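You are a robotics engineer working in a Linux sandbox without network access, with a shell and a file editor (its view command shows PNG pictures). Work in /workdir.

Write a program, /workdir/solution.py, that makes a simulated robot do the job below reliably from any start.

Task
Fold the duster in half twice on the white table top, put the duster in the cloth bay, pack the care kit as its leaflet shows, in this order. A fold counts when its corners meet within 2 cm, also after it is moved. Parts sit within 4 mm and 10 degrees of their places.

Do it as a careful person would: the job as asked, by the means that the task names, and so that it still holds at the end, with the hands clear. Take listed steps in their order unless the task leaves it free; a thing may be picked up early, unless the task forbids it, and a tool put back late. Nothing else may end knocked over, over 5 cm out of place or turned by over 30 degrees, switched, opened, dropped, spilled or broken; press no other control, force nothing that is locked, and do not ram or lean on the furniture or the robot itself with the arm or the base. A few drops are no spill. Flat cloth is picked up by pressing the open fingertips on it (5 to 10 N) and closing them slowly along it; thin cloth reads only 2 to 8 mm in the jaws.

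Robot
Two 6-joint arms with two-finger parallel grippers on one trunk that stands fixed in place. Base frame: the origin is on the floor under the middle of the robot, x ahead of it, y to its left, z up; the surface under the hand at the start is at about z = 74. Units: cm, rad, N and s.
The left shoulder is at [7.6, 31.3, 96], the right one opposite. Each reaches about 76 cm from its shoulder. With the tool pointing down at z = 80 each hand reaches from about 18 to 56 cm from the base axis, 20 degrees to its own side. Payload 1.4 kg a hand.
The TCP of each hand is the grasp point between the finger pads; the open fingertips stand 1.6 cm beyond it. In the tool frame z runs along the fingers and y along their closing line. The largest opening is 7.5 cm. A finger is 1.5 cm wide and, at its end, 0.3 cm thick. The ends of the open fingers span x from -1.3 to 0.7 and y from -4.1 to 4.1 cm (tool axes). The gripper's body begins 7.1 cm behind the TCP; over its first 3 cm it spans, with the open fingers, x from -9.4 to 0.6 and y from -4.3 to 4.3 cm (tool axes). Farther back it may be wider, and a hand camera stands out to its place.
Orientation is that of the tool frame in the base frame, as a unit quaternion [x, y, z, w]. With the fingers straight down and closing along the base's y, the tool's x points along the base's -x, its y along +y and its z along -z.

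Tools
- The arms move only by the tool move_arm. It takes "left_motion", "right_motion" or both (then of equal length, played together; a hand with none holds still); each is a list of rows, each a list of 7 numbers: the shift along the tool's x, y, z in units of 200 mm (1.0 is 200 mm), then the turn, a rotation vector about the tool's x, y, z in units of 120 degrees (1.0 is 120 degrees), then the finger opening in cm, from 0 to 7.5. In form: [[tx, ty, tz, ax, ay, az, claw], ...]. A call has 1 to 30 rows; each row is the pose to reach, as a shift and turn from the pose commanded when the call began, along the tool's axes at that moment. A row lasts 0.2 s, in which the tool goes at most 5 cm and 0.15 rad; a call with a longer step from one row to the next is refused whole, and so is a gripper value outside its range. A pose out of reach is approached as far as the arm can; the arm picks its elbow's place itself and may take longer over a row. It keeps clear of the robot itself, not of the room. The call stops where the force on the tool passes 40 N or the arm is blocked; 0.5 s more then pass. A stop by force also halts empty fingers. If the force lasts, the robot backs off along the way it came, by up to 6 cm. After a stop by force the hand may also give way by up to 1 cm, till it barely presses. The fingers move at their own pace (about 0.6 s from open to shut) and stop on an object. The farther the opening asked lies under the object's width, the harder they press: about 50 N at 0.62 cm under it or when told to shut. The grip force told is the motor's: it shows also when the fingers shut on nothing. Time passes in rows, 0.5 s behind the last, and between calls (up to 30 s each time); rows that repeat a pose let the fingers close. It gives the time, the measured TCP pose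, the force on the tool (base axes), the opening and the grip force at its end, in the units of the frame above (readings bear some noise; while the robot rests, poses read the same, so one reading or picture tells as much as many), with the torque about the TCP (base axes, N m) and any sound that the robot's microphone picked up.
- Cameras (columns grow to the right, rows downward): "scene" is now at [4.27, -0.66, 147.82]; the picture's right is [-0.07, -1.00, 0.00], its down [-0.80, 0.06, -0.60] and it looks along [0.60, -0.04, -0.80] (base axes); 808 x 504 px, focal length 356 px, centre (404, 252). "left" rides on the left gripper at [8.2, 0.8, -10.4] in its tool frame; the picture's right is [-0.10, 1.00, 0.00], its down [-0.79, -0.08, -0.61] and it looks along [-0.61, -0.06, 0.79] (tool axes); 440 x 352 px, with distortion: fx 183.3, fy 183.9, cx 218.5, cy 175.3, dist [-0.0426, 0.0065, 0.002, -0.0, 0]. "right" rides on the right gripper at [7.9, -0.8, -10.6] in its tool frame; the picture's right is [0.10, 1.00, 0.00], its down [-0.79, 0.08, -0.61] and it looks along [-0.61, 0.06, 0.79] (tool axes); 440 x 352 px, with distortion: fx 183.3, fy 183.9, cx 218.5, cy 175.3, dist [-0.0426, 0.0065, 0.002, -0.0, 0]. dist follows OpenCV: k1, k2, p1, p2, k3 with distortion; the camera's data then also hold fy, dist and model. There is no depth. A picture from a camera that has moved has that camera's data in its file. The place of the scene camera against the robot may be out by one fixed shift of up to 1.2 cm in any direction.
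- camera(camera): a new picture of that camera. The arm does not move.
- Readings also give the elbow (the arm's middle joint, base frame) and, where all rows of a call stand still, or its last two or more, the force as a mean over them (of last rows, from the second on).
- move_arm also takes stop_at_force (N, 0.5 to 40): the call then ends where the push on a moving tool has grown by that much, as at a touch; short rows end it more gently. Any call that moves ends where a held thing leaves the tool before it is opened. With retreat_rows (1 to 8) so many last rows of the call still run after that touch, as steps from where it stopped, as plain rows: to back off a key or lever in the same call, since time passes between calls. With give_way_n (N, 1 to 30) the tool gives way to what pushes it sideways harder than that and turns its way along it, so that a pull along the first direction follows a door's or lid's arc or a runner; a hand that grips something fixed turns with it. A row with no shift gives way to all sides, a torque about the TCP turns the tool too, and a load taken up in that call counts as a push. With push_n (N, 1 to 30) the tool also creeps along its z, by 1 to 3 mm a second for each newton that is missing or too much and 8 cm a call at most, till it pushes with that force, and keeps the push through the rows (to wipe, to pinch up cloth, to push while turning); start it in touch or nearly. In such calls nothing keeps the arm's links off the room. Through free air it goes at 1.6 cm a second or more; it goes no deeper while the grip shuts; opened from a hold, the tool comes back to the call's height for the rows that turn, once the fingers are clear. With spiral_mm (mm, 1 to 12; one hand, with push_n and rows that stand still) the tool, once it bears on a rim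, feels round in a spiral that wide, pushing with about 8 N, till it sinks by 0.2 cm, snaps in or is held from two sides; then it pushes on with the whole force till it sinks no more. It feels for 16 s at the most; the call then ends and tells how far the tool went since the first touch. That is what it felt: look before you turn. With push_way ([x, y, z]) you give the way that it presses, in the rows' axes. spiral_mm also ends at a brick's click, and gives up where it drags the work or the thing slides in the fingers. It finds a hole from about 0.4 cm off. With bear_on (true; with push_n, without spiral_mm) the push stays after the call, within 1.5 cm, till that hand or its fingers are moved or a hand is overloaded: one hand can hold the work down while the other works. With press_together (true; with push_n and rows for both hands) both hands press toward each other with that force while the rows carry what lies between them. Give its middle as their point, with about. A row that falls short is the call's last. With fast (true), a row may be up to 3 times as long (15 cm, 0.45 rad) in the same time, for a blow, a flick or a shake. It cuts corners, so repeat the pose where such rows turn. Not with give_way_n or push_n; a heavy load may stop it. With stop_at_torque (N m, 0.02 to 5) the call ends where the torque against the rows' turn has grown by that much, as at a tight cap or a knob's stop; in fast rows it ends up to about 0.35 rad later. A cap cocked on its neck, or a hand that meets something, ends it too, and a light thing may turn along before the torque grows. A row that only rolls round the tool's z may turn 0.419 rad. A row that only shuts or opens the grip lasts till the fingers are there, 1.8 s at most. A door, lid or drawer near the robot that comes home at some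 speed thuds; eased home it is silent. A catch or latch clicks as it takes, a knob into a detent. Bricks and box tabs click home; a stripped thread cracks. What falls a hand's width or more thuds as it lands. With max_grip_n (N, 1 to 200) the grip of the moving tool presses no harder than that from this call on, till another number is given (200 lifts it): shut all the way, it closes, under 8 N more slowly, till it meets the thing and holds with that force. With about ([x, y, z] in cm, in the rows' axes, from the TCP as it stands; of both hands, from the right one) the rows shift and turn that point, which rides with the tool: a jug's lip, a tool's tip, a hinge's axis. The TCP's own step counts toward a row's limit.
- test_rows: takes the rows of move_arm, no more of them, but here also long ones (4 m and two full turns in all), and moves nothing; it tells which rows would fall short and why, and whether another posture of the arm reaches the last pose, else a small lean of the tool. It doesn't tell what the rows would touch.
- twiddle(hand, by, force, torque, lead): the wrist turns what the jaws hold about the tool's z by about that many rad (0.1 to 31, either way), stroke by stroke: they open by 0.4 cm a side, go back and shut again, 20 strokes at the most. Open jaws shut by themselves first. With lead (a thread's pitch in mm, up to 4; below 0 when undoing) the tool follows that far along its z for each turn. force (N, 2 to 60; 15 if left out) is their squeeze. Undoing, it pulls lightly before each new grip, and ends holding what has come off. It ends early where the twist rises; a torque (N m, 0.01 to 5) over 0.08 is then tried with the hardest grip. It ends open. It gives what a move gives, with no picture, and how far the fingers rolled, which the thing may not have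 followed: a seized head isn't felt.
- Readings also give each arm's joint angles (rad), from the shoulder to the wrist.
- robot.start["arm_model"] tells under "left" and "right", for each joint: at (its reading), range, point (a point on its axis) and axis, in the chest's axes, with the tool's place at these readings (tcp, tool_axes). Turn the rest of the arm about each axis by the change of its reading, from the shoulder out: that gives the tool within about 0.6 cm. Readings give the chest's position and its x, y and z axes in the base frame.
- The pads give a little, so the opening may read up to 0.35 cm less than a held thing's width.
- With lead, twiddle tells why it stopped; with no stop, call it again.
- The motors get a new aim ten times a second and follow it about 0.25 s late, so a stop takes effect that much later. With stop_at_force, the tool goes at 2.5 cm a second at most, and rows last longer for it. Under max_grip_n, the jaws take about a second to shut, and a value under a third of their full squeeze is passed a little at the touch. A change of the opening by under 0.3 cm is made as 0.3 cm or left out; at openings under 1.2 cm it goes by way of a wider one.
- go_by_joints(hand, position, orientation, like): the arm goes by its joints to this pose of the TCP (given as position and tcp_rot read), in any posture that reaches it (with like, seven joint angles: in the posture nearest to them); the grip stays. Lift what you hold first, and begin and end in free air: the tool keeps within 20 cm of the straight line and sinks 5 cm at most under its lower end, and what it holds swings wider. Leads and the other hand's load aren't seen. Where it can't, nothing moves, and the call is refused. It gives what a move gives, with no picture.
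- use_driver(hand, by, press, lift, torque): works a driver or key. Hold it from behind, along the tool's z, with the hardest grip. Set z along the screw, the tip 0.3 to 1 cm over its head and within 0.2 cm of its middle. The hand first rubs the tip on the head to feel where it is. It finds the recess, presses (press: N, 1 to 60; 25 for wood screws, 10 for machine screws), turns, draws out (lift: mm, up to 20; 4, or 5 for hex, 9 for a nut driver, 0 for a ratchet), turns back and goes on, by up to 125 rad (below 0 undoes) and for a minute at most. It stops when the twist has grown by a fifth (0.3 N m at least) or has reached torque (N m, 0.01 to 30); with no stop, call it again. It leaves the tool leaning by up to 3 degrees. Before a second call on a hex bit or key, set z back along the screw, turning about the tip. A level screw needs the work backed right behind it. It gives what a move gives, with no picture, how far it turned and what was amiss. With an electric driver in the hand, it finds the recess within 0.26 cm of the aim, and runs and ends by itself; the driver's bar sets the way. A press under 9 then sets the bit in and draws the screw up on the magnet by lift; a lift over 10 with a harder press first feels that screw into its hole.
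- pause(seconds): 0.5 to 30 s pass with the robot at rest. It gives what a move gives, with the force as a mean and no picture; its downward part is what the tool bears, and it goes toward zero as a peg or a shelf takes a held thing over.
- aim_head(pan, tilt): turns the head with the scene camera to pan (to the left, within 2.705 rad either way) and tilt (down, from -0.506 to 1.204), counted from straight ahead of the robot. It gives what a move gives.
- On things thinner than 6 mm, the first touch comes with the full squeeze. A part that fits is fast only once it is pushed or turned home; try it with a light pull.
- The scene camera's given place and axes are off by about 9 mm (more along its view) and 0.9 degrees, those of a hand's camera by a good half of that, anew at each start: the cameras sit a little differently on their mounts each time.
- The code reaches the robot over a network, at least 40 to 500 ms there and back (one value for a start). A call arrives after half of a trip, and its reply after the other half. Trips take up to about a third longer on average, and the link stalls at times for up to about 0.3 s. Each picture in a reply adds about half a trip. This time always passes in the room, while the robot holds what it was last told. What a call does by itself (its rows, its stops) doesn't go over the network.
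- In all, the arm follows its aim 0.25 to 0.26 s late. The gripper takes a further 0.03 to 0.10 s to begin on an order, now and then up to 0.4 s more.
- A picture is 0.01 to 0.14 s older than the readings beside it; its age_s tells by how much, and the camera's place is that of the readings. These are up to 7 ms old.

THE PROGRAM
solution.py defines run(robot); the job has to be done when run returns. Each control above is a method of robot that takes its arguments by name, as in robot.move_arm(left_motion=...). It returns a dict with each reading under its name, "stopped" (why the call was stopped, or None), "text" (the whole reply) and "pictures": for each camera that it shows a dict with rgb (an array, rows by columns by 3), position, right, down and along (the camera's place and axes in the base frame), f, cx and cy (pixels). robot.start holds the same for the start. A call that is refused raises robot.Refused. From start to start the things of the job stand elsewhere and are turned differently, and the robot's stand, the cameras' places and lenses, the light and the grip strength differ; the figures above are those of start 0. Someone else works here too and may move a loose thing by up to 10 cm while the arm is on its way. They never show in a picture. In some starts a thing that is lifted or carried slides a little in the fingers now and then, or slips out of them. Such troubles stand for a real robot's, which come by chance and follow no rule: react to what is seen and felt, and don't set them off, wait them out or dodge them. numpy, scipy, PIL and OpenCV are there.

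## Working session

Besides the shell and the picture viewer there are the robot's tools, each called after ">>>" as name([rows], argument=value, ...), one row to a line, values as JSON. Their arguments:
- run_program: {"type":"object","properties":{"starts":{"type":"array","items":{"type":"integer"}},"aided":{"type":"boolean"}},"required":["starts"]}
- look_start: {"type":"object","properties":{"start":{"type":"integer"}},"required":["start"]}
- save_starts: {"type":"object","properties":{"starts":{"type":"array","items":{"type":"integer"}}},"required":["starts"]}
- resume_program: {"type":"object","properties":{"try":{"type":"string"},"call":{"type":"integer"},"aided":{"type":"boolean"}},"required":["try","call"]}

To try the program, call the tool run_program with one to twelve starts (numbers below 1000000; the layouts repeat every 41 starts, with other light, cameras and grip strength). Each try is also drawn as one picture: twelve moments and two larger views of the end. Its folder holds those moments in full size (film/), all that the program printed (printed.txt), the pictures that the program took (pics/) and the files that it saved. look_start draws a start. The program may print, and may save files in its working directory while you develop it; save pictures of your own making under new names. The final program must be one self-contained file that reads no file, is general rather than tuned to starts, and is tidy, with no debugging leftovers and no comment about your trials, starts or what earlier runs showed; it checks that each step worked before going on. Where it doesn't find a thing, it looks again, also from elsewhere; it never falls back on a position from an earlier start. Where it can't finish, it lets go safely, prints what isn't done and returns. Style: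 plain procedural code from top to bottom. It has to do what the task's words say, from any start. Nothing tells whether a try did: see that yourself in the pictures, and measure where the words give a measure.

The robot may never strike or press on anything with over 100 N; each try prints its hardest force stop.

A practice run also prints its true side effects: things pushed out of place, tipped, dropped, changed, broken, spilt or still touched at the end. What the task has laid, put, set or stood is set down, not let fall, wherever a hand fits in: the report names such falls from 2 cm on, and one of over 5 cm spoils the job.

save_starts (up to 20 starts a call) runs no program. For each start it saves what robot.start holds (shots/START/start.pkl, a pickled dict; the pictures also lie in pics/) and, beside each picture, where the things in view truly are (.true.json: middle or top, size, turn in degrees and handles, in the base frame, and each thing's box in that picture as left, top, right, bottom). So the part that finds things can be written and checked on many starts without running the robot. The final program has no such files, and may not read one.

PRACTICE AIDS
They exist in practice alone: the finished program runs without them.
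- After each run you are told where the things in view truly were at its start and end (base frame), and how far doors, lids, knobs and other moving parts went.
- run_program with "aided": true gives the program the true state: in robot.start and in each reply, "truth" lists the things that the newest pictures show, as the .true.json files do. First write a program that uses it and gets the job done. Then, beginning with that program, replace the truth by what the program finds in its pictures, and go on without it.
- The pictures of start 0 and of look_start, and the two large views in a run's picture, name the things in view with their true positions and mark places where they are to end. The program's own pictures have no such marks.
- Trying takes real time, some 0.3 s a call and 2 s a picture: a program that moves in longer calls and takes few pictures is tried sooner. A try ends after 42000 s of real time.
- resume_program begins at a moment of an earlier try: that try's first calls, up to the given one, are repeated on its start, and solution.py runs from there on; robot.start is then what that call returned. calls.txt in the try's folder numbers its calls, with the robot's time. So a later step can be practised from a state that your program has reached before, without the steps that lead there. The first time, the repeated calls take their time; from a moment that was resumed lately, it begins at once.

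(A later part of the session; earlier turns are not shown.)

>>> run_program(starts=[1,3,5,7,9,11,13,14,16,17,18,20], aided=true)

```text
start 1: the program ran to its end; ended at 2201 s after 1339 calls; force stops 0; side effects: none; picture: runs/185_start1/film.png
truly, at the start (base frame, cm): duster middle [46.8, -9.9, 76.3], its own corners [[42.0, -10.0, 74.1], [47.0, -18.9, 74.1], [41.4, -12.8, 78.1], [45.3, 1.7, 74.1]], 20% lying open; white table top top [56.0, -7.0, 74.0], turned -90.0 degrees; cloth bay top [49.5, -39.5, 74.4], turned -90.0 degrees; worktop oil bottle middle [41.2, 33.7, 79.6], turned 100.0 degrees; green beeswax tin middle [39.8, 13.2, 76.3], turned 169.0 degrees; touch up pot middle [34.1, 33.1, 76.9], turned 22.0 degrees; cork block middle [67.2, 37.2, 77.7], turned -61.0 degrees; brown filler stick middle [35.2, 22.5, 77.0], turned 163.0 degrees; white filler stick middle [25.9, 11.2, 77.0], turned 16.0 degrees; black filler stick middle [52.5, 30.4, 77.0], turned 38.0 degrees; yellow filler stick middle [59.9, 8.6, 77.0], turned -160.0 degrees; care kit caddy middle [43.1, -39.5, 75.7], turned -90.0 degrees
truly, at the end (base frame, cm): duster middle [43.3, -0.6, 74.3], its own corners [[54.9, 11.8, 77.4], [50.4, -14.1, 76.1], [27.4, -12.5, 74.6], [34.8, 11.9, 74.1]], 79% lying open; white table top top [56.0, -7.0, 74.0], turned -90.0 degrees; cloth bay top [49.5, -39.5, 74.4], turned -90.0 degrees; worktop oil bottle middle [34.4, -32.6, 80.0], turned -12.0 degrees; green beeswax tin middle [34.6, -39.5, 76.7], turned 106.0 degrees; touch up pot middle [34.6, -46.3, 77.3], turned -89.0 degrees; cork block middle [28.3, -39.5, 78.1], turned 90.0 degrees; brown filler stick middle [28.2, -44.9, 77.4], turned 0.0 degrees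; white filler stick middle [28.3, -30.4, 77.4], turned 90.0 degrees; black filler stick middle [28.2, -48.7, 77.4], turned -90.0 degrees; yellow filler stick middle [28.3, -34.1, 77.4], turned 180.0 degrees; care kit caddy middle [43.1, -39.5, 75.7], turned -90.0 degrees; folded shorts middle [41.0, 73.8, 76.4], turned -89.0 degrees; folded shorts middle [40.4, 72.9, 74.8], turned -91.0 degrees

start 3: the program ran to its end; ended at 1624 s after 1243 calls; force stops 0; side effects: none; picture: runs/185_start3/film.png
truly, at the start (base frame, cm): duster middle [41.4, -12.6, 76.3], its own corners [[35.3, -12.5, 74.1], [38.0, -22.5, 74.1], [36.0, -12.8, 78.3], [43.4, -1.0, 74.1]], 23% lying open; white table top top [51.0, -12.0, 74.0], turned -90.0 degrees; cloth bay top [44.5, -44.5, 74.4], turned -90.0 degrees; worktop oil bottle middle [43.5, 22.1, 79.6], turned 58.0 degrees; green beeswax tin middle [58.4, 14.6, 76.3], turned -46.0 degrees; touch up pot middle [21.3, 33.6, 76.9], turned 46.0 degrees; cork block middle [27.5, 25.6, 77.7], turned -114.0 degrees; brown filler stick middle [71.5, 26.5, 77.0], turned 82.0 degrees; white filler stick middle [46.7, 13.8, 77.0], turned -99.0 degrees; black filler stick middle [62.8, 26.2, 77.0], turned 148.0 degrees; yellow filler stick middle [29.0, 3.0, 77.0], turned -102.0 degrees; folded shorts middle [36.0, 68.8, 76.4], turned -89.0 degrees; folded shorts middle [35.4, 67.9, 74.8], turned -91.0 degrees; care kit caddy middle [38.1, -44.5, 75.7], turned -90.0 degrees
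truly, at the end (base frame, cm): duster middle [35.8, 0.6, 74.2], its own corners [[42.6, 15.1, 74.3], [42.4, -13.5, 74.3], [42.5, -14.2, 74.1], [42.8, 14.8, 74.3]], 51% lying open; white table top top [51.0, -12.0, 74.0], turned -90.0 degrees; cloth bay top [44.5, -44.5, 74.4], turned -90.0 degrees; worktop oil bottle middle [29.5, -37.8, 80.0], turned -67.0 degrees; green beeswax tin middle [29.5, -44.6, 76.7], turned -164.0 degrees; touch up pot middle [29.6, -51.5, 77.3], turned -118.0 degrees; cork block middle [23.3, -44.6, 78.1], turned 90.0 degrees; brown filler stick middle [23.2, -50.0, 77.4], turned -91.0 degrees; white filler stick middle [23.3, -35.4, 77.4], turned 180.0 degrees; black filler stick middle [23.2, -53.6, 77.4], turned -1.0 degrees; yellow filler stick middle [23.3, -39.0, 77.4], turned -180.0 degrees; care kit caddy middle [38.2, -44.5, 75.7], turned -90.0 degrees; folded shorts middle [36.0, 68.8, 76.4], turned -89.0 degrees; folded shorts middle [35.4, 67.9, 74.8], turned -91.0 degrees

start 5: the program ran to its end; ended at 1168 s after 847 calls; force stops 0; side effects: none; picture: runs/185_start5/film.png
truly, at the start (base frame, cm): duster middle [45.0, -14.4, 76.0], its own corners [[39.8, -17.1, 74.1], [48.6, -24.8, 74.1], [41.0, -18.5, 78.3], [42.2, -1.1, 74.1]], 21% lying open; white table top top [56.0, -12.0, 74.0], turned -90.0 degrees; cloth bay top [49.5, -44.5, 74.4], turned -90.0 degrees; worktop oil bottle middle [34.1, 28.6, 79.6], turned 174.0 degrees; green beeswax tin middle [67.2, 16.9, 76.3], turned 47.0 degrees; touch up pot middle [44.4, 13.7, 76.9], turned -108.0 degrees; cork block middle [65.6, 33.7, 77.7], turned 153.0 degrees; brown filler stick middle [40.1, 34.7, 77.0], turned 42.0 degrees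; white filler stick middle [31.9, 22.8, 77.0], turned -10.0 degrees; black filler stick middle [41.8, 21.8, 77.0], turned 137.0 degrees; yellow filler stick middle [38.3, 16.8, 77.0], turned 135.0 degrees; folded shorts middle [41.0, 68.8, 76.4], turned -89.0 degrees; folded shorts middle [40.4, 67.9, 74.8], turned -91.0 degrees; care kit caddy middle [43.1, -44.5, 75.7], turned -90.0 degrees
truly, at the end (base frame, cm): duster middle [47.8, -45.4, 74.8], its own corners [[40.0, -40.4, 74.5], [39.4, -40.2, 74.6], [40.0, -39.2, 74.5], [39.6, -40.4, 74.9]], 26% lying open; white table top top [56.0, -12.0, 74.0], turned -90.0 degrees; cloth bay top [49.5, -44.5, 74.4], turned -90.0 degrees; worktop oil bottle middle [34.4, -37.6, 80.0], turned 17.0 degrees; green beeswax tin middle [34.6, -44.4, 76.7], turned -67.0 degrees; touch up pot middle [34.6, -51.2, 77.3], turned 149.0 degrees; cork block middle [28.3, -44.5, 78.1], turned -90.0 degrees; brown filler stick middle [28.2, -49.9, 77.4], turned 179.0 degrees; white filler stick middle [28.3, -35.3, 77.4], turned -91.0 degrees; black filler stick middle [28.2, -53.6, 77.4], turned -1.0 degrees; yellow filler stick middle [28.3, -39.0, 77.4], turned 0.0 degrees; care kit caddy middle [43.2, -44.5, 75.7], turned -90.0 degrees; folded shorts middle [41.0, 68.8, 76.4], turned -89.0 degrees; folded shorts middle [40.4, 67.9, 74.8], turned -91.0 degrees

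start 7: the program ran to its end; ended at 1813 s after 1415 calls; force stops 0; side effects: none; picture: runs/185_start7/film.png
truly, at the start (base frame, cm): duster middle [38.2, -7.2, 76.0], its own corners [[35.4, -12.6, 74.1], [43.7, -16.1, 74.1], [33.9, -11.5, 77.5], [33.6, 4.1, 74.1]], 21% lying open; white table top top [46.0, -7.0, 74.0], turned -90.0 degrees; cloth bay top [39.5, -39.5, 74.4], turned -90.0 degrees; worktop oil bottle middle [22.2, 23.3, 79.6], turned 63.0 degrees; green beeswax tin middle [23.9, 35.4, 76.3], turned 66.0 degrees; touch up pot middle [40.4, 30.3, 76.9], turned -177.0 degrees; cork block middle [49.1, 24.3, 77.7], turned 154.0 degrees; brown filler stick middle [41.5, 24.4, 77.0], turned 149.0 degrees; white filler stick middle [53.2, 8.3, 77.0], turned -5.0 degrees; black filler stick middle [36.1, 15.5, 77.0], turned 90.0 degrees; yellow filler stick middle [22.9, 12.4, 77.0], turned -117.0 degrees; care kit caddy middle [33.1, -39.5, 75.7], turned -90.0 degrees; care kit leaflet middle [66.0, -35.8, 87.3], turned -98.0 degrees
truly, at the end (base frame, cm): duster middle [41.4, -41.7, 74.8], its own corners [[33.0, -37.7, 76.6], [33.0, -37.7, 74.5], [33.0, -37.7, 75.7], [33.0, -37.6, 76.2]], 26% lying open; white table top top [46.0, -7.0, 74.0], turned -90.0 degrees; cloth bay top [43.6, -40.4, 74.4], turned -88.0 degrees; worktop oil bottle middle [28.3, -34.3, 80.0], turned -35.0 degrees; green beeswax tin middle [28.7, -41.1, 76.7], turned -15.0 degrees; touch up pot middle [29.0, -47.8, 77.3], turned 26.0 degrees; cork block middle [22.4, -41.3, 78.1], turned -88.0 degrees; brown filler stick middle [22.7, -46.7, 77.4], turned 2.0 degrees; white filler stick middle [22.0, -32.1, 77.4], turned 92.0 degrees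; black filler stick middle [22.8, -50.4, 77.4], turned -88.0 degrees; yellow filler stick middle [22.1, -35.8, 77.4], turned 92.0 degrees; care kit caddy middle [37.3, -40.6, 75.7], turned -88.0 degrees; folded shorts middle [31.0, 73.8, 76.4], turned -89.0 degrees; folded shorts middle [30.4, 72.9, 74.8], turned -91.0 degrees

start 9: the program ran to its end; ended at 1624 s after 1080 calls; force stops 0; side effects: none; picture: runs/185_start9/film.png
truly, at the start (base frame, cm): duster middle [46.4, -18.3, 76.2], its own corners [[41.6, -18.1, 74.1], [44.7, -27.9, 74.1], [39.1, -16.8, 77.1], [54.7, -7.0, 74.1]], 21% lying open; white table top top [51.0, -17.0, 74.0], turned -90.0 degrees; cloth bay top [44.5, -49.5, 74.4], turned -90.0 degrees; worktop oil bottle middle [61.0, 15.2, 79.6], turned 125.0 degrees; green beeswax tin middle [61.8, 27.5, 76.3], turned -39.0 degrees; touch up pot middle [48.6, 19.8, 76.9], turned 40.0 degrees; cork block middle [43.2, 5.3, 77.7], turned 29.0 degrees; brown filler stick middle [38.8, 16.2, 77.0], turned -14.0 degrees; white filler stick middle [54.3, 7.5, 77.0], turned 112.0 degrees; black filler stick middle [33.5, 22.1, 77.0], turned -97.0 degrees; yellow filler stick middle [37.0, -0.3, 77.0], turned 32.0 degrees; folded shorts middle [36.0, 63.8, 76.4], turned -89.0 degrees; folded shorts middle [35.4, 62.9, 74.8], turned -91.0 degrees; care kit caddy middle [38.1, -49.5, 75.7], turned -90.0 degrees; level middle [56.5, 70.0, 75.8], turned -84.0 degrees
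truly, at the end (base frame, cm): duster middle [41.1, -2.3, 74.2], its own corners [[49.9, 12.8, 74.9], [49.7, -15.9, 74.3], [27.3, -17.0, 74.1], [27.5, 11.4, 74.1]], 88% lying open; white table top top [51.0, -17.0, 74.0], turned -90.0 degrees; cloth bay top [44.5, -49.5, 74.4], turned -90.0 degrees; worktop oil bottle middle [29.4, -42.6, 80.0], turned 49.0 degrees; green beeswax tin middle [61.8, 27.5, 76.3], turned -39.0 degrees; touch up pot middle [29.4, -56.2, 77.3], turned -82.0 degrees; cork block middle [52.9, 33.9, 77.7], turned 94.0 degrees; brown filler stick middle [23.3, -54.9, 77.4], turned 89.0 degrees; white filler stick middle [23.2, -40.4, 77.4], turned 0.0 degrees; black filler stick middle [23.3, -58.6, 77.4], turned 89.0 degrees; yellow filler stick middle [23.4, -45.2, 77.9], turned -19.0 degrees; care kit caddy middle [38.1, -49.5, 75.7], turned -90.0 degrees; folded shorts middle [36.0, 63.8, 76.4], turned -89.0 degrees; folded shorts middle [35.4, 62.9, 74.8], turned -91.0 degrees

start 11: the program ran to its end; ended at 1837 s after 1186 calls; force stops 0; side effects: none; picture: runs/185_start11/film.png
truly, at the start (base frame, cm): duster middle [52.4, -10.5, 76.5], its own corners [[47.9, -13.5, 74.1], [56.0, -19.0, 74.1], [47.2, -16.3, 78.2], [48.5, 1.3, 74.1]], 22% lying open; white table top top [56.0, -12.0, 74.0], turned -90.0 degrees; cloth bay top [49.5, -44.5, 74.4], turned -90.0 degrees; worktop oil bottle middle [30.3, 18.4, 79.6], turned 161.0 degrees; green beeswax tin middle [56.3, 16.6, 76.3], turned 119.0 degrees; touch up pot middle [37.6, 0.8, 76.9], turned 123.0 degrees; cork block middle [27.1, 9.8, 77.7], turned 121.0 degrees; brown filler stick middle [44.5, 14.9, 77.0], turned -80.0 degrees;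 white filler stick middle [51.9, 28.7, 77.0], turned 129.0 degrees; black filler stick middle [38.8, 24.9, 77.0], turned -58.0 degrees; yellow filler stick middle [68.0, 16.4, 77.0], turned -164.0 degrees; care kit caddy middle [43.1, -44.5, 75.7], turned -90.0 degrees; folded shorts middle [41.0, 68.8, 76.4], turned -89.0 degrees; folded shorts middle [40.4, 67.9, 74.8], turned -91.0 degrees
truly, at the end (base frame, cm): duster middle [34.7, -2.4, 74.9], its own corners [[42.0, 3.8, 76.1], [29.0, -6.8, 76.8], [42.0, 4.6, 74.1], [39.7, 6.2, 74.4]], 26% lying open; white table top top [56.0, -12.0, 74.0], turned -90.0 degrees; cloth bay top [49.5, -44.5, 74.4], turned -90.0 degrees; worktop oil bottle middle [34.4, -37.7, 80.0], turned 54.0 degrees; green beeswax tin middle [34.5, -44.6, 76.7], turned 15.0 degrees; touch up pot middle [34.5, -51.4, 77.3], turned -2.0 degrees; cork block middle [28.2, -44.6, 78.1], turned 90.0 degrees; brown filler stick middle [28.3, -50.1, 77.4], turned 90.0 degrees; white filler stick middle [28.3, -35.3, 77.4], turned 90.0 degrees; black filler stick middle [28.2, -53.7, 77.4], turned 90.0 degrees; yellow filler stick middle [28.3, -39.1, 77.4], turned 0.0 degrees; care kit caddy middle [43.2, -44.5, 75.7], turned -90.0 degrees; folded shorts middle [41.0, 68.8, 76.4], turned -89.0 degrees; folded shorts middle [40.4, 67.9, 74.8], turned -91.0 degrees

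start 13: the program ran to its end; ended at 1468 s after 1090 calls; force stops 0; side effects: none; picture: runs/185_start13/film.png
truly, at the start (base frame, cm): duster middle [40.3, -5.9, 76.1], its own corners [[36.4, -9.4, 74.1], [45.4, -14.4, 74.1], [36.1, -11.2, 77.9], [33.3, 4.3, 74.1]], 22% lying open; white table top top [56.0, -7.0, 74.0], turned -90.0 degrees; cloth bay top [49.5, -39.5, 74.4], turned -90.0 degrees; worktop oil bottle middle [68.9, 29.8, 79.6], turned -76.0 degrees; green beeswax tin middle [40.9, 44.3, 76.3], turned 132.0 degrees; touch up pot middle [67.2, 3.7, 76.9], turned -157.0 degrees; cork block middle [40.9, 20.5, 77.7], turned 104.0 degrees; brown filler stick middle [60.2, 23.1, 77.0], turned 45.0 degrees; white filler stick middle [30.2, 6.6, 77.0], turned 34.0 degrees; black filler stick middle [46.2, 13.8, 77.0], turned 19.0 degrees; yellow filler stick middle [64.4, 13.8, 77.0], turned 48.0 degrees; care kit caddy middle [43.1, -39.5, 75.7], turned -90.0 degrees; folded shorts middle [41.0, 73.8, 76.4], turned -89.0 degrees; folded shorts middle [40.4, 72.9, 74.8], turned -91.0 degrees
truly, at the end (base frame, cm): duster middle [43.9, 9.7, 75.2], its own corners [[30.2, 13.0, 75.4], [45.4, 18.1, 74.1], [55.8, 3.3, 74.6], [33.7, 9.6, 74.1]], 46% lying open; white table top top [56.0, -7.0, 74.0], turned -90.0 degrees; cloth bay top [49.5, -39.5, 74.4], turned -90.0 degrees; worktop oil bottle middle [34.5, -32.6, 80.0], turned 130.0 degrees; green beeswax tin middle [34.6, -39.4, 76.7], turned -6.0 degrees; touch up pot middle [34.6, -46.3, 77.3], turned 95.0 degrees; cork block middle [28.2, -39.5, 78.1], turned -90.0 degrees; brown filler stick middle [28.3, -44.9, 77.4], turned -90.0 degrees; white filler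 stick middle [28.3, -30.3, 77.4], turned 1.0 degrees; black filler stick middle [28.2, -48.6, 77.4], turned -89.0 degrees; yellow filler stick middle [28.3, -34.0, 77.4], turned 90.0 degrees; care kit caddy middle [43.2, -39.5, 75.7], turned -90.0 degrees; folded shorts middle [41.0, 73.8, 76.4], turned -89.0 degrees; folded shorts middle [40.4, 72.9, 74.8], turned -91.0 degrees

start 14: the program ran to its end; ended at 2611 s after 1560 calls; force stops 0; side effects: none; picture: runs/185_start14/film.png
truly, at the start (base frame, cm): duster middle [35.6, 2.2, 76.0], its own corners [[30.9, 1.5, 74.1], [37.1, -7.0, 74.1], [29.6, -0.6, 76.0], [33.2, 14.6, 74.1]], 22% lying open; white table top top [51.0, -2.0, 74.0], turned -90.0 degrees; cloth bay top [44.5, -34.5, 74.4], turned -90.0 degrees; worktop oil bottle middle [31.4, 37.7, 79.6], turned 133.0 degrees; green beeswax tin middle [48.7, 27.4, 76.3], turned -168.0 degrees; touch up pot middle [45.0, 39.6, 76.9], turned 2.0 degrees; cork block middle [34.3, 27.7, 77.7], turned 118.0 degrees; brown filler stick middle [22.6, 14.2, 77.0], turned 57.0 degrees; white filler stick middle [23.5, 41.7, 77.0], turned 75.0 degrees; black filler stick middle [34.0, 18.7, 77.0], turned 141.0 degrees; yellow filler stick middle [56.1, 31.6, 77.0], turned -2.0 degrees; care kit caddy middle [38.1, -34.5, 75.7], turned -90.0 degrees
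truly, at the end (base frame, cm): duster middle [27.6, -16.0, 77.7], its own corners [[29.5, -21.7, 74.3], [23.3, -10.9, 74.1], [30.5, -20.0, 74.1], [33.4, -23.0, 74.1]], 19% lying open; white table top top [51.0, -2.0, 74.0], turned -90.0 degrees; cloth bay top [45.2, -34.5, 74.4], turned -90.0 degrees; green beeswax tin middle [30.2, -34.3, 76.7], turned 85.0 degrees; touch up pot middle [30.3, -41.2, 77.3], turned -139.0 degrees; cork block middle [23.9, -34.4, 78.1], turned -91.0 degrees; brown filler stick middle [24.0, -39.9, 77.4], turned 0.0 degrees; white filler stick middle [24.0, -25.3, 77.4], turned 90.0 degrees; black filler stick middle [23.9, -43.6, 77.4], turned -91.0 degrees; yellow filler stick middle [23.9, -29.0, 77.4], turned -90.0 degrees; care kit caddy middle [38.8, -34.5, 75.7], turned -90.0 degrees; folded shorts middle [36.0, 78.8, 76.4], turned -89.0 degrees; folded shorts middle [35.4, 77.9, 74.8], turned -91.0 degrees

start 16: the program ran to its end; ended at 1650 s after 1236 calls; force stops 0; side effects: none; picture: runs/185_start16/film.png
truly, at the start (base frame, cm): duster middle [40.4, -4.7, 75.9], its own corners [[35.8, -5.4, 74.1], [42.1, -15.2, 74.1], [35.8, -7.2, 78.9], [39.0, 9.1, 74.1]], 21% lying open; white table top top [51.0, -2.0, 74.0], turned -90.0 degrees; cloth bay top [44.5, -34.5, 74.4], turned -90.0 degrees; worktop oil bottle middle [41.3, 34.2, 79.6], turned -41.0 degrees; green beeswax tin middle [63.5, 15.5, 76.3], turned -156.0 degrees; touch up pot middle [48.6, 20.6, 76.9], turned -43.0 degrees; cork block middle [24.2, 32.4, 77.7], turned -54.0 degrees; brown filler stick middle [23.1, 15.9, 77.0], turned 147.0 degrees; white filler stick middle [30.9, 12.1, 77.0], turned 3.0 degrees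; black filler stick middle [40.8, 18.8, 77.0], turned 100.0 degrees; yellow filler stick middle [36.3, 22.9, 77.0], turned 56.0 degrees; care kit caddy middle [38.1, -34.5, 75.7], turned -90.0 degrees
truly, at the end (base frame, cm): duster middle [40.7, 1.7, 74.2], its own corners [[25.0, -11.8, 74.3], [53.7, -13.6, 75.0], [56.8, 14.9, 74.3], [28.2, 17.3, 74.1]], 99% lying open; white table top top [51.0, -2.0, 74.0], turned -90.0 degrees; cloth bay top [45.5, -34.5, 74.4], turned -90.0 degrees; worktop oil bottle middle [30.6, -27.6, 80.0], turned -81.0 degrees; green beeswax tin middle [30.5, -34.5, 76.7], turned 126.0 degrees; touch up pot middle [30.6, -41.2, 77.3], turned -137.0 degrees; cork block middle [24.3, -34.4, 78.1], turned 90.0 degrees; brown filler stick middle [24.3, -39.8, 77.4], turned -1.0 degrees; white filler stick middle [24.3, -25.2, 77.4], turned 0.0 degrees; black filler stick middle [24.2, -43.6, 77.4], turned 0.0 degrees; yellow filler stick middle [24.3, -29.0, 77.4], turned 90.0 degrees; care kit caddy middle [39.1, -34.5, 75.7], turned -90.0 degrees; folded shorts middle [36.0, 78.8, 76.4], turned -89.0 degrees; folded shorts middle [35.4, 77.9, 74.8], turned -91.0 degrees

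start 17: the program ran to its end; ended at 1585 s after 1026 calls; force stops 0; side effects: none; picture: runs/185_start17/film.png
truly, at the start (base frame, cm): duster middle [43.4, 9.2, 76.2], its own corners [[39.3, 7.1, 74.1], [45.1, -2.2, 74.1], [39.2, 3.6, 77.7], [44.3, 22.1, 74.4]], 21% lying open; white table top top [61.0, 3.0, 74.0], turned -90.0 degrees; cloth bay top [54.5, -29.5, 74.4], turned -90.0 degrees; worktop oil bottle middle [69.7, 15.0, 79.6], turned 161.0 degrees; green beeswax tin middle [58.2, 37.2, 76.3], turned -173.0 degrees; touch up pot middle [43.2, 54.0, 76.9], turned -123.0 degrees; cork block middle [35.6, 25.1, 77.7], turned -32.0 degrees; brown filler stick middle [56.8, 15.1, 77.0], turned -97.0 degrees; white filler stick middle [49.6, 35.0, 77.0], turned 3.0 degrees; black filler stick middle [35.5, 35.7, 77.0], turned -104.0 degrees; yellow filler stick middle [45.0, 34.7, 77.0], turned 88.0 degrees; care kit caddy middle [48.1, -29.5, 75.7], turned -90.0 degrees
truly, at the end (base frame, cm): duster middle [48.0, 8.6, 74.6], its own corners [[45.6, -9.1, 74.9], [34.7, 13.3, 74.1], [43.7, 24.4, 74.6], [55.0, 4.4, 74.1]], 59% lying open; white table top top [61.0, 3.0, 74.0], turned -90.0 degrees; cloth bay top [54.6, -29.5, 74.4], turned -90.0 degrees; worktop oil bottle middle [39.6, -22.6, 80.0], turned 161.0 degrees; green beeswax tin middle [39.7, -29.4, 76.7], turned 89.0 degrees; touch up pot middle [39.7, -36.3, 77.3], turned 100.0 degrees; cork block middle [33.3, -29.5, 78.1], turned -90.0 degrees; brown filler stick middle [33.3, -34.9, 77.4], turned 89.0 degrees; white filler stick middle [33.3, -20.3, 77.4], turned 0.0 degrees; black filler stick middle [33.3, -38.6, 77.4], turned 180.0 degrees;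 yellow filler stick middle [33.3, -24.0, 77.4], turned 91.0 degrees; care kit caddy middle [48.2, -29.5, 75.7], turned -90.0 degrees

start 18: the program ran to its end; ended at 1449 s after 870 calls; force stops 0; side effects: none; picture: runs/185_start18/film.png
truly, at the start (base frame, cm): duster middle [52.9, -1.7, 75.9], its own corners [[47.8, -1.3, 74.1], [49.8, -13.3, 74.1], [47.7, -2.7, 77.8], [57.2, 10.9, 74.1]], 24% lying open; white table top top [66.0, -2.0, 74.0], turned -90.0 degrees; cloth bay top [59.5, -34.5, 74.4], turned -90.0 degrees; worktop oil bottle middle [62.3, 35.2, 79.6], turned -18.0 degrees; green beeswax tin middle [54.7, 47.6, 76.3], turned 117.0 degrees; touch up pot middle [51.6, 31.0, 76.9], turned 11.0 degrees; cork block middle [47.0, 11.4, 77.7], turned 31.0 degrees; brown filler stick middle [35.4, 23.2, 77.0], turned 173.0 degrees; white filler stick middle [41.9, 48.9, 77.0], turned 143.0 degrees; black filler stick middle [41.9, 19.4, 77.0], turned -96.0 degrees; yellow filler stick middle [56.0, 25.9, 77.0], turned 152.0 degrees; care kit caddy middle [53.1, -34.5, 75.7], turned -90.0 degrees
truly, at the end (base frame, cm): duster middle [54.9, 0.6, 74.8], its own corners [[54.8, 21.1, 75.0], [63.4, 0.5, 75.5], [55.6, -19.7, 74.2], [42.7, 0.3, 75.1]], 40% lying open; white table top top [66.0, -2.0, 74.0], turned -90.0 degrees; cloth bay top [59.5, -34.5, 74.4], turned -90.0 degrees; worktop oil bottle middle [44.5, -27.8, 80.0], turned -158.0 degrees; green beeswax tin middle [44.4, -34.4, 76.7], turned 8.0 degrees; touch up pot middle [44.4, -41.4, 77.3], turned -93.0 degrees; cork block middle [38.3, -34.6, 78.1], turned -91.0 degrees; brown filler stick middle [38.3, -39.9, 77.4], turned -1.0 degrees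; white filler stick middle [38.3, -25.4, 77.4], turned -1.0 degrees; black filler stick middle [38.2, -43.7, 77.4], turned -180.0 degrees; yellow filler stick middle [38.3, -29.1, 77.4], turned 179.0 degrees; care kit caddy middle [53.2, -34.5, 75.7], turned -90.0 degrees

start 20: the program ran to its end; ended at 1489 s after 886 calls; force stops 0; side effects: none; picture: runs/185_start20/film.png
truly, at the start (base frame, cm): duster middle [54.4, 8.0, 75.7], its own corners [[49.6, 7.6, 74.1], [52.5, -3.2, 74.1], [48.2, 7.0, 77.4], [60.6, 20.1, 74.1]], 21% lying open; white table top top [61.0, 3.0, 74.0], turned -90.0 degrees; cloth bay top [54.5, -29.5, 74.4], turned -90.0 degrees; worktop oil bottle middle [39.0, 12.4, 79.6], turned -104.0 degrees; green beeswax tin middle [64.7, 41.0, 76.3], turned 85.0 degrees; touch up pot middle [39.3, 54.3, 76.9], turned -44.0 degrees; cork block middle [63.7, 49.3, 77.7], turned -102.0 degrees; brown filler stick middle [52.5, 30.5, 77.0], turned 113.0 degrees; white filler stick middle [40.4, 30.2, 77.0], turned 128.0 degrees; black filler stick middle [50.9, 41.7, 77.0], turned 24.0 degrees; yellow filler stick middle [57.5, 37.1, 77.0], turned -99.0 degrees; care kit caddy middle [48.1, -29.5, 75.7], turned -90.0 degrees
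truly, at the end (base frame, cm): duster middle [56.8, 6.6, 76.0], its own corners [[56.4, -7.9, 74.1], [56.8, 9.9, 76.9], [51.5, 7.6, 74.1], [53.8, -2.0, 74.1]], 23% lying open; white table top top [61.0, 3.0, 74.0], turned -90.0 degrees; cloth bay top [54.5, -29.5, 74.4], turned -90.0 degrees; worktop oil bottle middle [39.6, -22.8, 80.0], turned -110.0 degrees; green beeswax tin middle [39.4, -29.6, 76.7], turned -16.0 degrees; touch up pot middle [39.6, -36.4, 77.3], turned 159.0 degrees; cork block middle [33.3, -29.5, 78.1], turned 89.0 degrees; brown filler stick middle [33.3, -34.9, 77.4], turned -91.0 degrees; white filler stick middle [33.2, -20.4, 77.4], turned 89.0 degrees; black filler stick middle [33.2, -38.7, 77.4], turned -90.0 degrees; yellow filler stick middle [33.2, -24.1, 77.4], turned -91.0 degrees; care kit caddy middle [48.2, -29.5, 75.7], turned -90.0 degrees
```

```bash
cd /workdir/dev; python3 s2.py '185*'
```

```text
1: 10=20 T 13=33 N 15=27 T 18=53 U 21=45 U 24=50 U arm! 27=54 Et 34=70 U 37=63 N 39=43 T 42=61 E arm! lost:take_up 46=61 U 49=69 E 57=95 E 65=87 E f 74=80 force!
3: 12=23 T 15=49 U 18=63 E 26=80 E f FOLDED@423 (-0.4 0.1 1.1) (0.4 0.1 0.3) True 46=50 47=52 TURNED(0.8 1.3) REL 3.2 61=28 PACKET(3.2) arm! 65=28 PACKET(3.2) 69=27 BAY(3.5)@609 rej(1.2 1.3 3.5) 70=27 T 73=45 U 76=45 Et 82=16 T 85=45 U 88=59 E 96=94 E f FOLDED@1055 (0.2 -0.3 0.0) (-0.1 0.7 0.2) False 116=51
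5: 12=21 T 15=47 U 18=85 E 25=98 E f FOLDED@457 (0.7 0.1 0.8) (-0.4 -0.6 0.0) True 45=50 46=49 TURNED(0.8 1.0) REL 1.3 60=26 PACKET(1.3) arm! 64=27 PACKET(1.4) 68=26 BAY(1.3)@656
7: 12=21 T 15=37 T 18=42 U 21=55 Et 29=83 E 37=89 E f FOLDED@607 (0.4 -0.1 1.0) (0.7 0.2 1.2) True 57=51 58=50 TURNED(0.9 1.4) REL 1.3 72=27 PACKET(1.3) arm! 76=27 PACKET(1.6) 80=25 BAY(0.9)@789 rej(0.3 0.5 0.9) 81=25 T 84=45 U 87=39 U 90=45 U 93=64 E 101=89 E f FOLDED@1132 (0.4 -0.4 0.7) (0.5 -0.5 0.2) True 121=50 122=51 TURNED(0.6 0.7) REL 1.4 136=25 PACKET(1.4) arm! 140=26 PACKET(1.3) 144=26 BAY(2.2)@1314 rej(0.4 0.6 2.2) 145=26
9: 16=21 T 19=33 T 22=46 N 24=72 E f FOLDED@481 (0.0 -0.8 1.3) (0.3 -0.7 0.3) True 44=51 45=51 TURNED(0.8 1.5) REL 4.5 59=27 PACKET(4.5) rej(0.8 0.9 4.5) 60=27 T 63=46 U 66=42 N 68=41 T 71=43 N 73=60 U 76=74 E 83=88 E f 93=88 body!
11: 12=22 T 15=24 T 18=34 U 21=37 N 23=53 U 26=49 N 28=33 T 31=22 T 34=20 T 37=14 T 40=14 T 43=23 T 46=52 U 49=79 E 57=94 E f FOLDED@1080 (-1.2 -0.5 0.0) (1.4 1.5 0.3) True 77=51 78=51 TURNED(1.3 2.2) lost:second_fold 84=51 TURNED(1.8 2.2) ?! REL 17.5 98=26 PACKET(17.5) rej(2.2 2.8 17.5) 102=26
13: 12=22 T 15=34 N 17=34 U 20=35 N 22=44 U 25=51 N 27=64 U 30=65 E 37=77 U 40=62 E 48=85 E f FOLDED@781 (0.0 0.2 0.1) (-0.4 1.2 1.1) True 68=51 69=52 TURNED(0.3 1.7) REL 5.5 83=26 PACKET(5.5) rej(1.1 2.1 5.5) 87=26 T 90=34 U 93=46
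14: 9=22 T 12=32 T 15=36 U arm! 18=31 T 21=35 U 24=43 N 26=55 T 29=34 U arm! 32=63 E 40=86 E 48=93 E f 58=87 E 64=30 T lost:by_point 66=34
16: 14=21 T 17=44 U 20=67 E 28=97 E f FOLDED@506 (0.2 -0.2 0.1) (0.0 -0.6 0.3) True 48=51 49=51 TURNED(0.2 0.6) ?! REL 2.2 63=27 PACKET(2.2) arm! 67=27 PACKET(2.2) 71=26 BAY(2.7)@708 rej(0.6 1.3 2.7) 72=26 T 75=46 U 78=43 U 81=38 U 84=76 U 87=57 E 95=95 E f 105=99 arm!
17: 8=21 T 11=23 T 14=34 N 16=28 T 19=50 U 22=80 E 30=76 U 33=59 E 41=96 E f FOLDED@713 (-0.3 -0.6 0.0) (1.0 0.9 1.3) True 61=49 62=49 TURNED(0.9 1.8) ?! lost:second_fold 70=35 rej(0.5 1.0 13.0) 71=35 U arm! 74=62 N 76=54 U 79=57 U 82=59
18: 8=24 T 11=38 T 14=48 U arm! 17=47 N 19=60 U arm! 22=69 E 29=56 U arm! 32=56 U arm! 35=64 E 42=89 E 50=97 E f FOLDED@818 (-1.7 0.3 0.1) (0.8 0.3 1.1) True 70=51 71=51 TURNED(1.3 1.5) REL 20.0 85=28 PACKET(20.0) rej(1.8 2.2 20.0) 86=28 T 89=40
20: 6=21 T 9=25 T 12=36 U 15=34 T 18=40 U 21=37 N 23=26 T 26=51 N 28=42 T 31=41 U 34=47 N 36=46 T 39=30 N 41=23
```

```bash
cd /workdir/runs; for s in 3 5 7 9 11 13 16 17 18; do echo "=== $s"; awk '/^START/{p=1} p{print} /^RELEASED|^LOST/{p=0}' 185_start$s/log.txt | grep -v "bear" | cut -c1-230; done
```

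```text
=== 3
=== 5
=== 7
=== 9
=== 11
=== 13
=== 16
=== 17
=== 18
```

```bash
cd /workdir/dev; cat dbg3.py dbg4.py sel.py; ls ../runs/185_start9 | tr '\n' ' ' | cut -c1-3000
```

```text
def top(tag='',cam=None,outline=None,k=6,c=None,pts=()):
    cam=cam or picture('scene'); _N[0]+=1
    c=c if c is not None else S['zone']+[14,0]
    x1,y1=c[0]+24,c[1]+25
    X,Y=np.meshgrid(x1-np.arange(48*k)/k,y1-np.arange(50*k)/k,indexing='ij')
    im=sample(cam['rgb'],project(cam,np.stack([X,Y,0*X+74.2],-1)))[:,:,::-1].copy()
    px=lambda q:(int((y1-q[1])*k),int((x1-q[0])*k))
    t=S['truth'].get('duster'); off=gauge()
    if t:
        for i,q in enumerate(t['own_corners']):
            u=px(np.array(q[:2])+off); cv2.putText(im,str(i),(u[0]-4,u[1]+4),0,0.45,(255,0,0),1)
    if outline is not None:
        for q in corners_of(outline):
            if q['flaw']<1.5: cv2.line(im,px(q['tip']-q['inward']*2.5),px(q['tip']-q['inward']*1),(0,160,0) if q['flaw']<1 else (0,0,255),2)
    for q in pts: cv2.drawMarker(im,px(q),(0,160,0),cv2.MARKER_CROSS,9,1)
    cv2.imwrite(f's{_N[0]:03d}_T{tag}.png',im)
    print('top',_N[0],tag,tr(),'area',outline is not None and round(area_of(outline)), dists())
    return cam
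def gauge():
    t=S['truth'].get('care kit caddy')
    if t and 'gauge' not in S: S['gauge']=S['caddy'][0][:2]-t['centre'][:2]
    return S.get('gauge',np.zeros(2))
def dists():
    if not tr(): return
    C=np.array(tr()[0]); return [round(norm(C[i]-C[j]),1) for i,j in((0,1),(1,2),(2,3),(3,0),(0,2),(1,3))]
def near_corner(p):
    if not tr(): return
    E=np.array(tr()[0])[:,:2]+gauge()-p; i=int(np.linalg.norm(E,axis=1).argmin()); return i,E[i].round(1)
def resume(robot,run,tag):
    begin(robot); keepers={k:S[k] for k in('robot','last')}
    S.update(pickle.load(open(f'/workdir/runs/{run}/state_{tag}.pkl','rb'))); S.update(keepers); note(robot.start)
def mark(tag):
    note(S['robot'].pause(seconds=0.5)); dump(tag); print('MARK',tag)
def watch(hand, tag):
    keep(look(hand), hand + '_' + tag.replace(' ', '')); print(tag, tr(), dists(), gap(hand), 'tip', tip_of(hand))
def pairs(ahead):
    if not tr(): return
    C=np.array(tr()[0]); A=np.array([[*ahead,0],[*left_of(ahead),0],[0,0,1]]); m=C.mean(0); m[2]=74
    return 'in frame', ((C-m)@A.T).round(1).tolist()
def variant():
    import os
    for k in range(1000):
        try: os.mkdir(f'/tmp/variant/{k}'); return k
        except FileExistsError: pass
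def set_layers(outline):
    if not tr(): return
    C=np.array(tr()[0]); o=np.argsort(C[:,0]); far,near=list(o[2:]),list(o[:2])
    mate={f:next((n for n in near if (n-f)%2),near[0]) for f in far}
    far.sort(key=lambda f:C[f,2]+C[mate[f],2])
    S['layers']=[far[0],far[1],mate[far[1]],mate[far[0]]]
def layers(ahead):
    if not tr() or 'layers' not in S: return
    S['truth']={t['name']:t for t in S['last'].get('truth',[])} if S['last'].get('truth') and 0 else S['truth']
    C=np.array(tr()[0])[S['layers']]; A=np.array([[*ahead,0],[*left_of(ahead),0],[0,0,1]])
    return ' '.join('(%.1f %.1f %.1f)'%tuple(v) for v in ((C-C[0])@A.T)[1:])+' max %.1f'%max(dists())
def sample_view(view,tag,ahead):
    _N[0]+=1
    pickle.dump(dict(view={k:view.get(k) for k in('pose','f','c','dist','rgb','name','gap','tool')},truth=tr(),gauge=gauge(),
        S={k:v for k,v in S.items() if k in('fix','own gripper','caddy','table','parts','layers','open corner','zone','far','pose','felt table')}),open(f'v{_N[0]:03d}_{tag}.pkl','wb'))
    keep(view,tag); print(tag.upper(),layers(ahead))
def strip_err(ahead):
    if not tr(): return
    C=np.array(tr()[0]); A=np.array([[*ahead,0],[*left_of(ahead),0],[0,0,1]]); Q=(C-C.mean(0))@A.T
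    o=np.argsort(-Q[:,1]); out=[]
    for pair in (o[:2],o[2:]):
        b,t=sorted(pair,key=lambda i:C[i,2]); out.append('(%.1f %.1f %.1f)'%tuple(Q[t]-Q[b]))
    return ' '.join(out)
def side_view(hand,corner,ahead,yaw,pitch,tag):
    S['grip'][hand]=OPEN
    R=tool(yaw,pitch); cam=R@np.array([8.0,0,-12.1])
    ok=travel({hand:[holding(hand,corner+heading(yaw)*(1.5),2.6,R)]})
    view=look(hand); S['far']=(corner,ahead); sample_view(view,tag,ahead)
def samples1(end,ahead):
    S.pop('layers',None); S['ahead']=ahead
    watch('left','released'); watch('right','released'); print('FOLDED',strip_err(ahead))
def samples2(end,ahead,width):
    S['ahead']=ahead
    watch('left','released'); print('RELEASED',layers(ahead))
def ironed(hand,tip,outward):
    play([{hand:(S['aim'][hand][0]-at(outward*3.0,0),S['aim'][hand][1],OPEN)}]*4)
    view=look(hand); S['far']=(tip,outward); sample_view(view,('one' if S['folds']==1 else 'two')+hand,S['ahead'])
    print('IRONED',hand,strip_err(S['ahead']) if S['folds']==1 else layers(S['ahead']), 'moved', near_corner(tip))

def uvz(p):
    O, U = S['frame']
    q = np.atleast_2d(p) - at(O, 74)
    return np.stack([q[:, :2] @ U, q[:, :2] @ -left_of(U), q[:, 2]], 1).round(1).tolist()

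def state(tag):
    if not tr(): return
    C = np.array(tr()[0])[S['layers']] + at(gauge(), 0)
    print(tag, uvz(C), 'L', uvz(tip_of('left')), gap('left'), 'max', max(dists()))

def set_layers(U):
    C = np.array(tr()[0]); o = np.argsort(C[:, :2] @ U); far, near = list(o[2:]), list(o[:2])
    mate = {f: next((n for n in near if (n - f) % 2), near[0]) for f in far}
    far.sort(key=lambda f: C[f, 2] + C[mate[f], 2])
    S['layers'] = [far[0], far[1], mate[far[1]], mate[far[0]]]

def samples2(tag, O=None, U=None):
    keep(look('left'), 'f2' + tag)
    if O is not None:
        S['frame'] = (O, U); set_layers(U)
    state(tag.upper())

def packet_views(outline):
    middle, diagonal = diagonal_of(outline)
    U = heading(S['open corner'] + math.pi / 4); V = -left_of(U); S['far'] = (middle, diagonal, outline)
    S['grip']['left'] = OPEN
    for k, (tag, u, v, z, yaw, pitch) in enumerate((('pktop', 3, 0, 6.5, 0, 0.15), ('pklow', 3.5, 1, 2.8, 0, 0.45), ('pkcorner', 5.4, 5.4, 3, -0.785, 0.15))):
        pose = holding('left', middle + u * U + v * V, z, tool(angle_of(-U) + yaw, pitch))
        if clearance(placed(hand_points(OPEN), pose), obstacles(('duster',))) > 0.5:
            travel({'left': [pose]}) if k else go_over('left', pose)
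            sample_view(look('left'), tag, U)
    withdraw(['left'])

def samples1(end, ahead):
    S.pop('layers', None); S['ahead'] = ahead; S['far'] = (end, ahead)
    S['grip'].update(left=OPEN, right=OPEN)
    travel(facing(end, ahead, 25, [(2, 4.0)] * 2))
    for hand in SIDE: sample_view(look(hand), 'one' + hand, ahead)
    print('FOLDED', strip_err(ahead))


def hanging(tag, hands):
    keep(picture('scene'), 'hang' + tag)
    if tr():
        C = np.array(tr()[0]) + at(gauge(), 0)
        print('HANG', tag, len(hands), 'below', (tip_of(list(hands)[0])[2] - C[:, 2]).round(1), dists())

def patted(tag, corners):
    return
    for hand in corners:
        keep(look(hand), 'pat' + tag + hand)
        print('   pat', tag, hand, tip_of(hand) - at(corners[hand]['tip'], 74), S['last'][hand + '_ft_force'],
              tr() and [(np.array(c) + at(gauge() - corners[hand]['tip'], -74)).round(1).tolist() for c in tr()[0] if norm(c[:2] - corners[hand]['tip']) < 9])

def samples3(tag):
    for hand in SIDE: keep(look(hand), 'sq' + tag + hand)
    print('SQ', tag, layers(heading(0)), gap('left'), gap('right'), tip_of('left'), tip_of('right'), tr() and tr()[0][S['layers'][0]])

def tent(tag, ahead):
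    sample_view(look('left'), 'tent' + tag, ahead) if tag == 'raised' else keep(look('left'), 'tent' + tag)
    if tag in ('raised', 'up'): keep(look('right'), 'tentR' + tag)
    if tr():
        A = np.array([[*ahead, 0], [*-left_of(ahead), 0], [0, 0, 1]]); O = at(tip_of('left')[:2], 74)
        C = np.array(tr()[0])[S['layers']] + at(gauge(), 0)
        print('TENT', tag, 'top/bottom', ((C[2:] - O) @ A.T).round(1).tolist(), 'tipz %.2f' % (tip_of('left')[2] - 74), 'K', ((tip_of('right') - O) @ A.T).round(1), 'F', S['last']['left_ft_force'][2], gap('left'), gap('right'), 'far', C[0].round(1))

def near_corner3(p):
    if not tr(): return
    E = np.array(tr()[0]) + at(gauge(), 0) - p; i = int(np.linalg.norm(E, axis=1).argmin()); return i, E[i].round(1).tolist()

def show(tag, a):
    keep(look('left'), 'L' + tag)
    if not tr(): return
    A = np.array([[*a, 0], [*-left_of(a), 0], [0, 0, 1]]); O = at(S['P0'], 74)
    C = np.array(tr()[0])[S['layers']] + at(gauge(), 0)
    print('SHOW', tag, 'top/bot', ((C[2:] - O) @ A.T).round(1).tolist(), 'L', ((tip_of('left') - O) @ A.T).round(1), 'K', ((tip_of('right') - O) @ A.T).round(1),
          'in tool', ((C[2:] - tip_of('left')) @ S['pose']['left'][1]).round(1).tolist(), 'F', S['last']['left_ft_force'][2], gap('left'), gap('right'), 'far', ((C[:2] - O) @ A.T).round(1).tolist())


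def more_views(hand, corner):
    S['far'] = {hand: corner}; S['grip'][hand] = OPEN; lv = level_at(corner['tip'] + 5 * corner['inward'])
    for k, (inside, height, pitch) in enumerate(((6.5, 2.4 + 8 * lv, 0.62 - 0.5 * lv), (8, 2.2 + 3 * lv, 0.15), (7, 2.2 + 3 * lv, -0.3))):
        spot = corner['tip'] + inside * corner['inward']
        yaw = bearing(hand, spot) + np.clip(wrap(angle_of(corner["inward"]) - bearing(hand, spot)), -1.7, 1.7)
        pose = holding(hand, spot, height, tool(yaw, pitch))
        travel({hand: [pose] * 2}) if k else approach({hand: pose})
        sample_view(look(hand), 'mv%d_%d%s' % (k, S['folds'], hand), heading(S.get('open corner', 0) - math.pi / 4))
"""sel.py regex size run_dir...: montage of the debug pictures whose names match; one row per run."""
import sys,glob,cv2,numpy as np,os,re
rx,H=re.compile(sys.argv[1]),int(sys.argv[2]); rows=[]
for a in sys.argv[3:]:
    d,*r=a.split(':'); lo,hi=map(int,r) if r else (0,999)
    for dd in sorted(glob.glob('/workdir/runs/'+d)):
        cur=[]
        for f in sorted(glob.glob(dd+'/s[0-9]*.png')):
            b=os.path.basename(f)
            if not (lo<=int(b[1:4])<=hi and rx.search(b)): continue
            im=cv2.imread(f)
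            if im.shape[:2]==(352,440) and not os.environ.get('FULL'): im=im[70:330,80:360]
            im=cv2.resize(im,(im.shape[1]*H//im.shape[0],H),interpolation=cv2.INTER_AREA)
            cv2.putText(im,('' if cur else dd.split('start')[-1]+': ')+b[1:-4].lstrip('0'),(2,12),0,0.42,(0,0,255),1)
            if cur and sum(c.shape[1] for c in cur)+im.shape[1]>int(os.environ.get('W',2000)): rows.append(np.hstack(cur)); cur=[]
            cur.append(im)
        if cur: rows.append(np.hstack(cur))
W=max(r.shape[1] for r in rows)
cv2.imwrite('/tmp/m.png',np.vstack([np.pad(r,((0,0),(0,W-r.shape[1]),(0,0))) for r in rows]))
calls.txt film film.png log.txt o016.pkl o019.pkl o022.pkl o024.pkl o044.pkl o045.pkl o059.pkl o060.pkl o063.pkl o066.pkl o068.pkl o071.pkl o073.pkl o076.pkl o083.pkl o093.pkl pics printed.txt s001_T.png s002_bottle_look.png s003_bottle_look.png s004_black_look.png s005_black_look.png s006_brown_look.png s007_brown_look.png s008_yellow_look.png s009_yellow_look.png s010_pot_look.png s011_pot_look.png s012_cork_look.png s013_cork_look.png s014_white_look.png s015_white_look.png s016_Tloop.png s017_Ttrail.png s018_Ttail.png s019_Tloop.png s020_Ttrail.png s021_Ttail.png s022_Tloop.png s023_Tends.png s024_Tloop.png s025_Tedge.png s026_left_corner.png s027_right_corner.png s028_left_corner.png s029_right_corner.png s030_left_corner.png s031_right_corner.png s032_down.png s033_down.png s034_laidleft.png s035_laidright.png s036_left_corner.png s037_right_corner.png s038_left_corner.png s040_chk1left.png s041_right_corner.png s043_chk1right.png s044_Tloop.png s045_Tloop.png s046_right_corner.png s047_Ttent.png s048_Lready.png s049_Lin.png s050_Lshut.png s051_Llay.png s052_left_corner.png s053_Llay.png s054_left_corner.png s055_Llay.png s056_left_corner.png s057_Ldown.png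 s058_Lreleased.png s059_Tloop.png s060_Tloop.png s061_Ttrail.png s062_Ttail.png s063_Tloop.png s064_Tturn.png s065_left_corner.png s066_Tloop.png s067_Tends.png s068_Tloop.png s069_Ttrail.png s070_Ttail.png s071_Tloop.png s072_Tends.png s073_Tloop.png s074_Tturn.png s075_right_corner.png s076_Tloop.png s077_Tedge.png s078_left_corner.png s079_right_corner.png s080_left_corner.png s081_right_corner.png s082_right_corner.png s083_Tloop.png s084_Tedge.png s085_left_corner.png s086_right_corner.png s087_left_corner.png s088_right_corner.png s089_left_corner.png s090_right_corner.png s091_left_corner.png s092_right_corner.png s093_Tloop.png s094_pot_look.png s095_pot_look.png s096_pot_look.png s097_pot_look.png s098_pot_servo.png s099_pot_servo.png s100_pot_servo.png s101_pot_in.png s102_bottle_look.png s103_bottle_look.png s104_bottle_look.png s105_bottle_look.png s106_bottle_servo.png s107_bottle_servo.png s108_bottle_servo.png s109_bottle_in.png s110_black_look.png s111_black_look.png s112_black_look.png s113_black_look.png s114_black_servo.png s115_black_servo.png s116_black_servo.png s117_black_in.png s118_brown_look.png s119_brown_look.png s120_brown_look.png s121_brown_look.png s122_brown_servo.png s123_brown_servo.png s124_brown_servo.png s125_brown_in.png s126_yellow_look.png s127_yellow_look.png s128_yellow_look.png s129_yellow_look.png s130_yellow_servo.png s131_yellow_servo.png s132_yellow_servo.png s133_yellow_servo.png s134_yellow_in.png s135_white_look.png s136_white_look.png s137_white_look.png s138_white_look.png s139_white_servo.png s140_white_servo.png s141_white_in.png solution.py state_edge25.pkl state_edge77.pkl state_edge84.pkl state_packet59.pkl state_turned45.pkl v039_chk1left.pkl v042_chk1right.pkl 
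```

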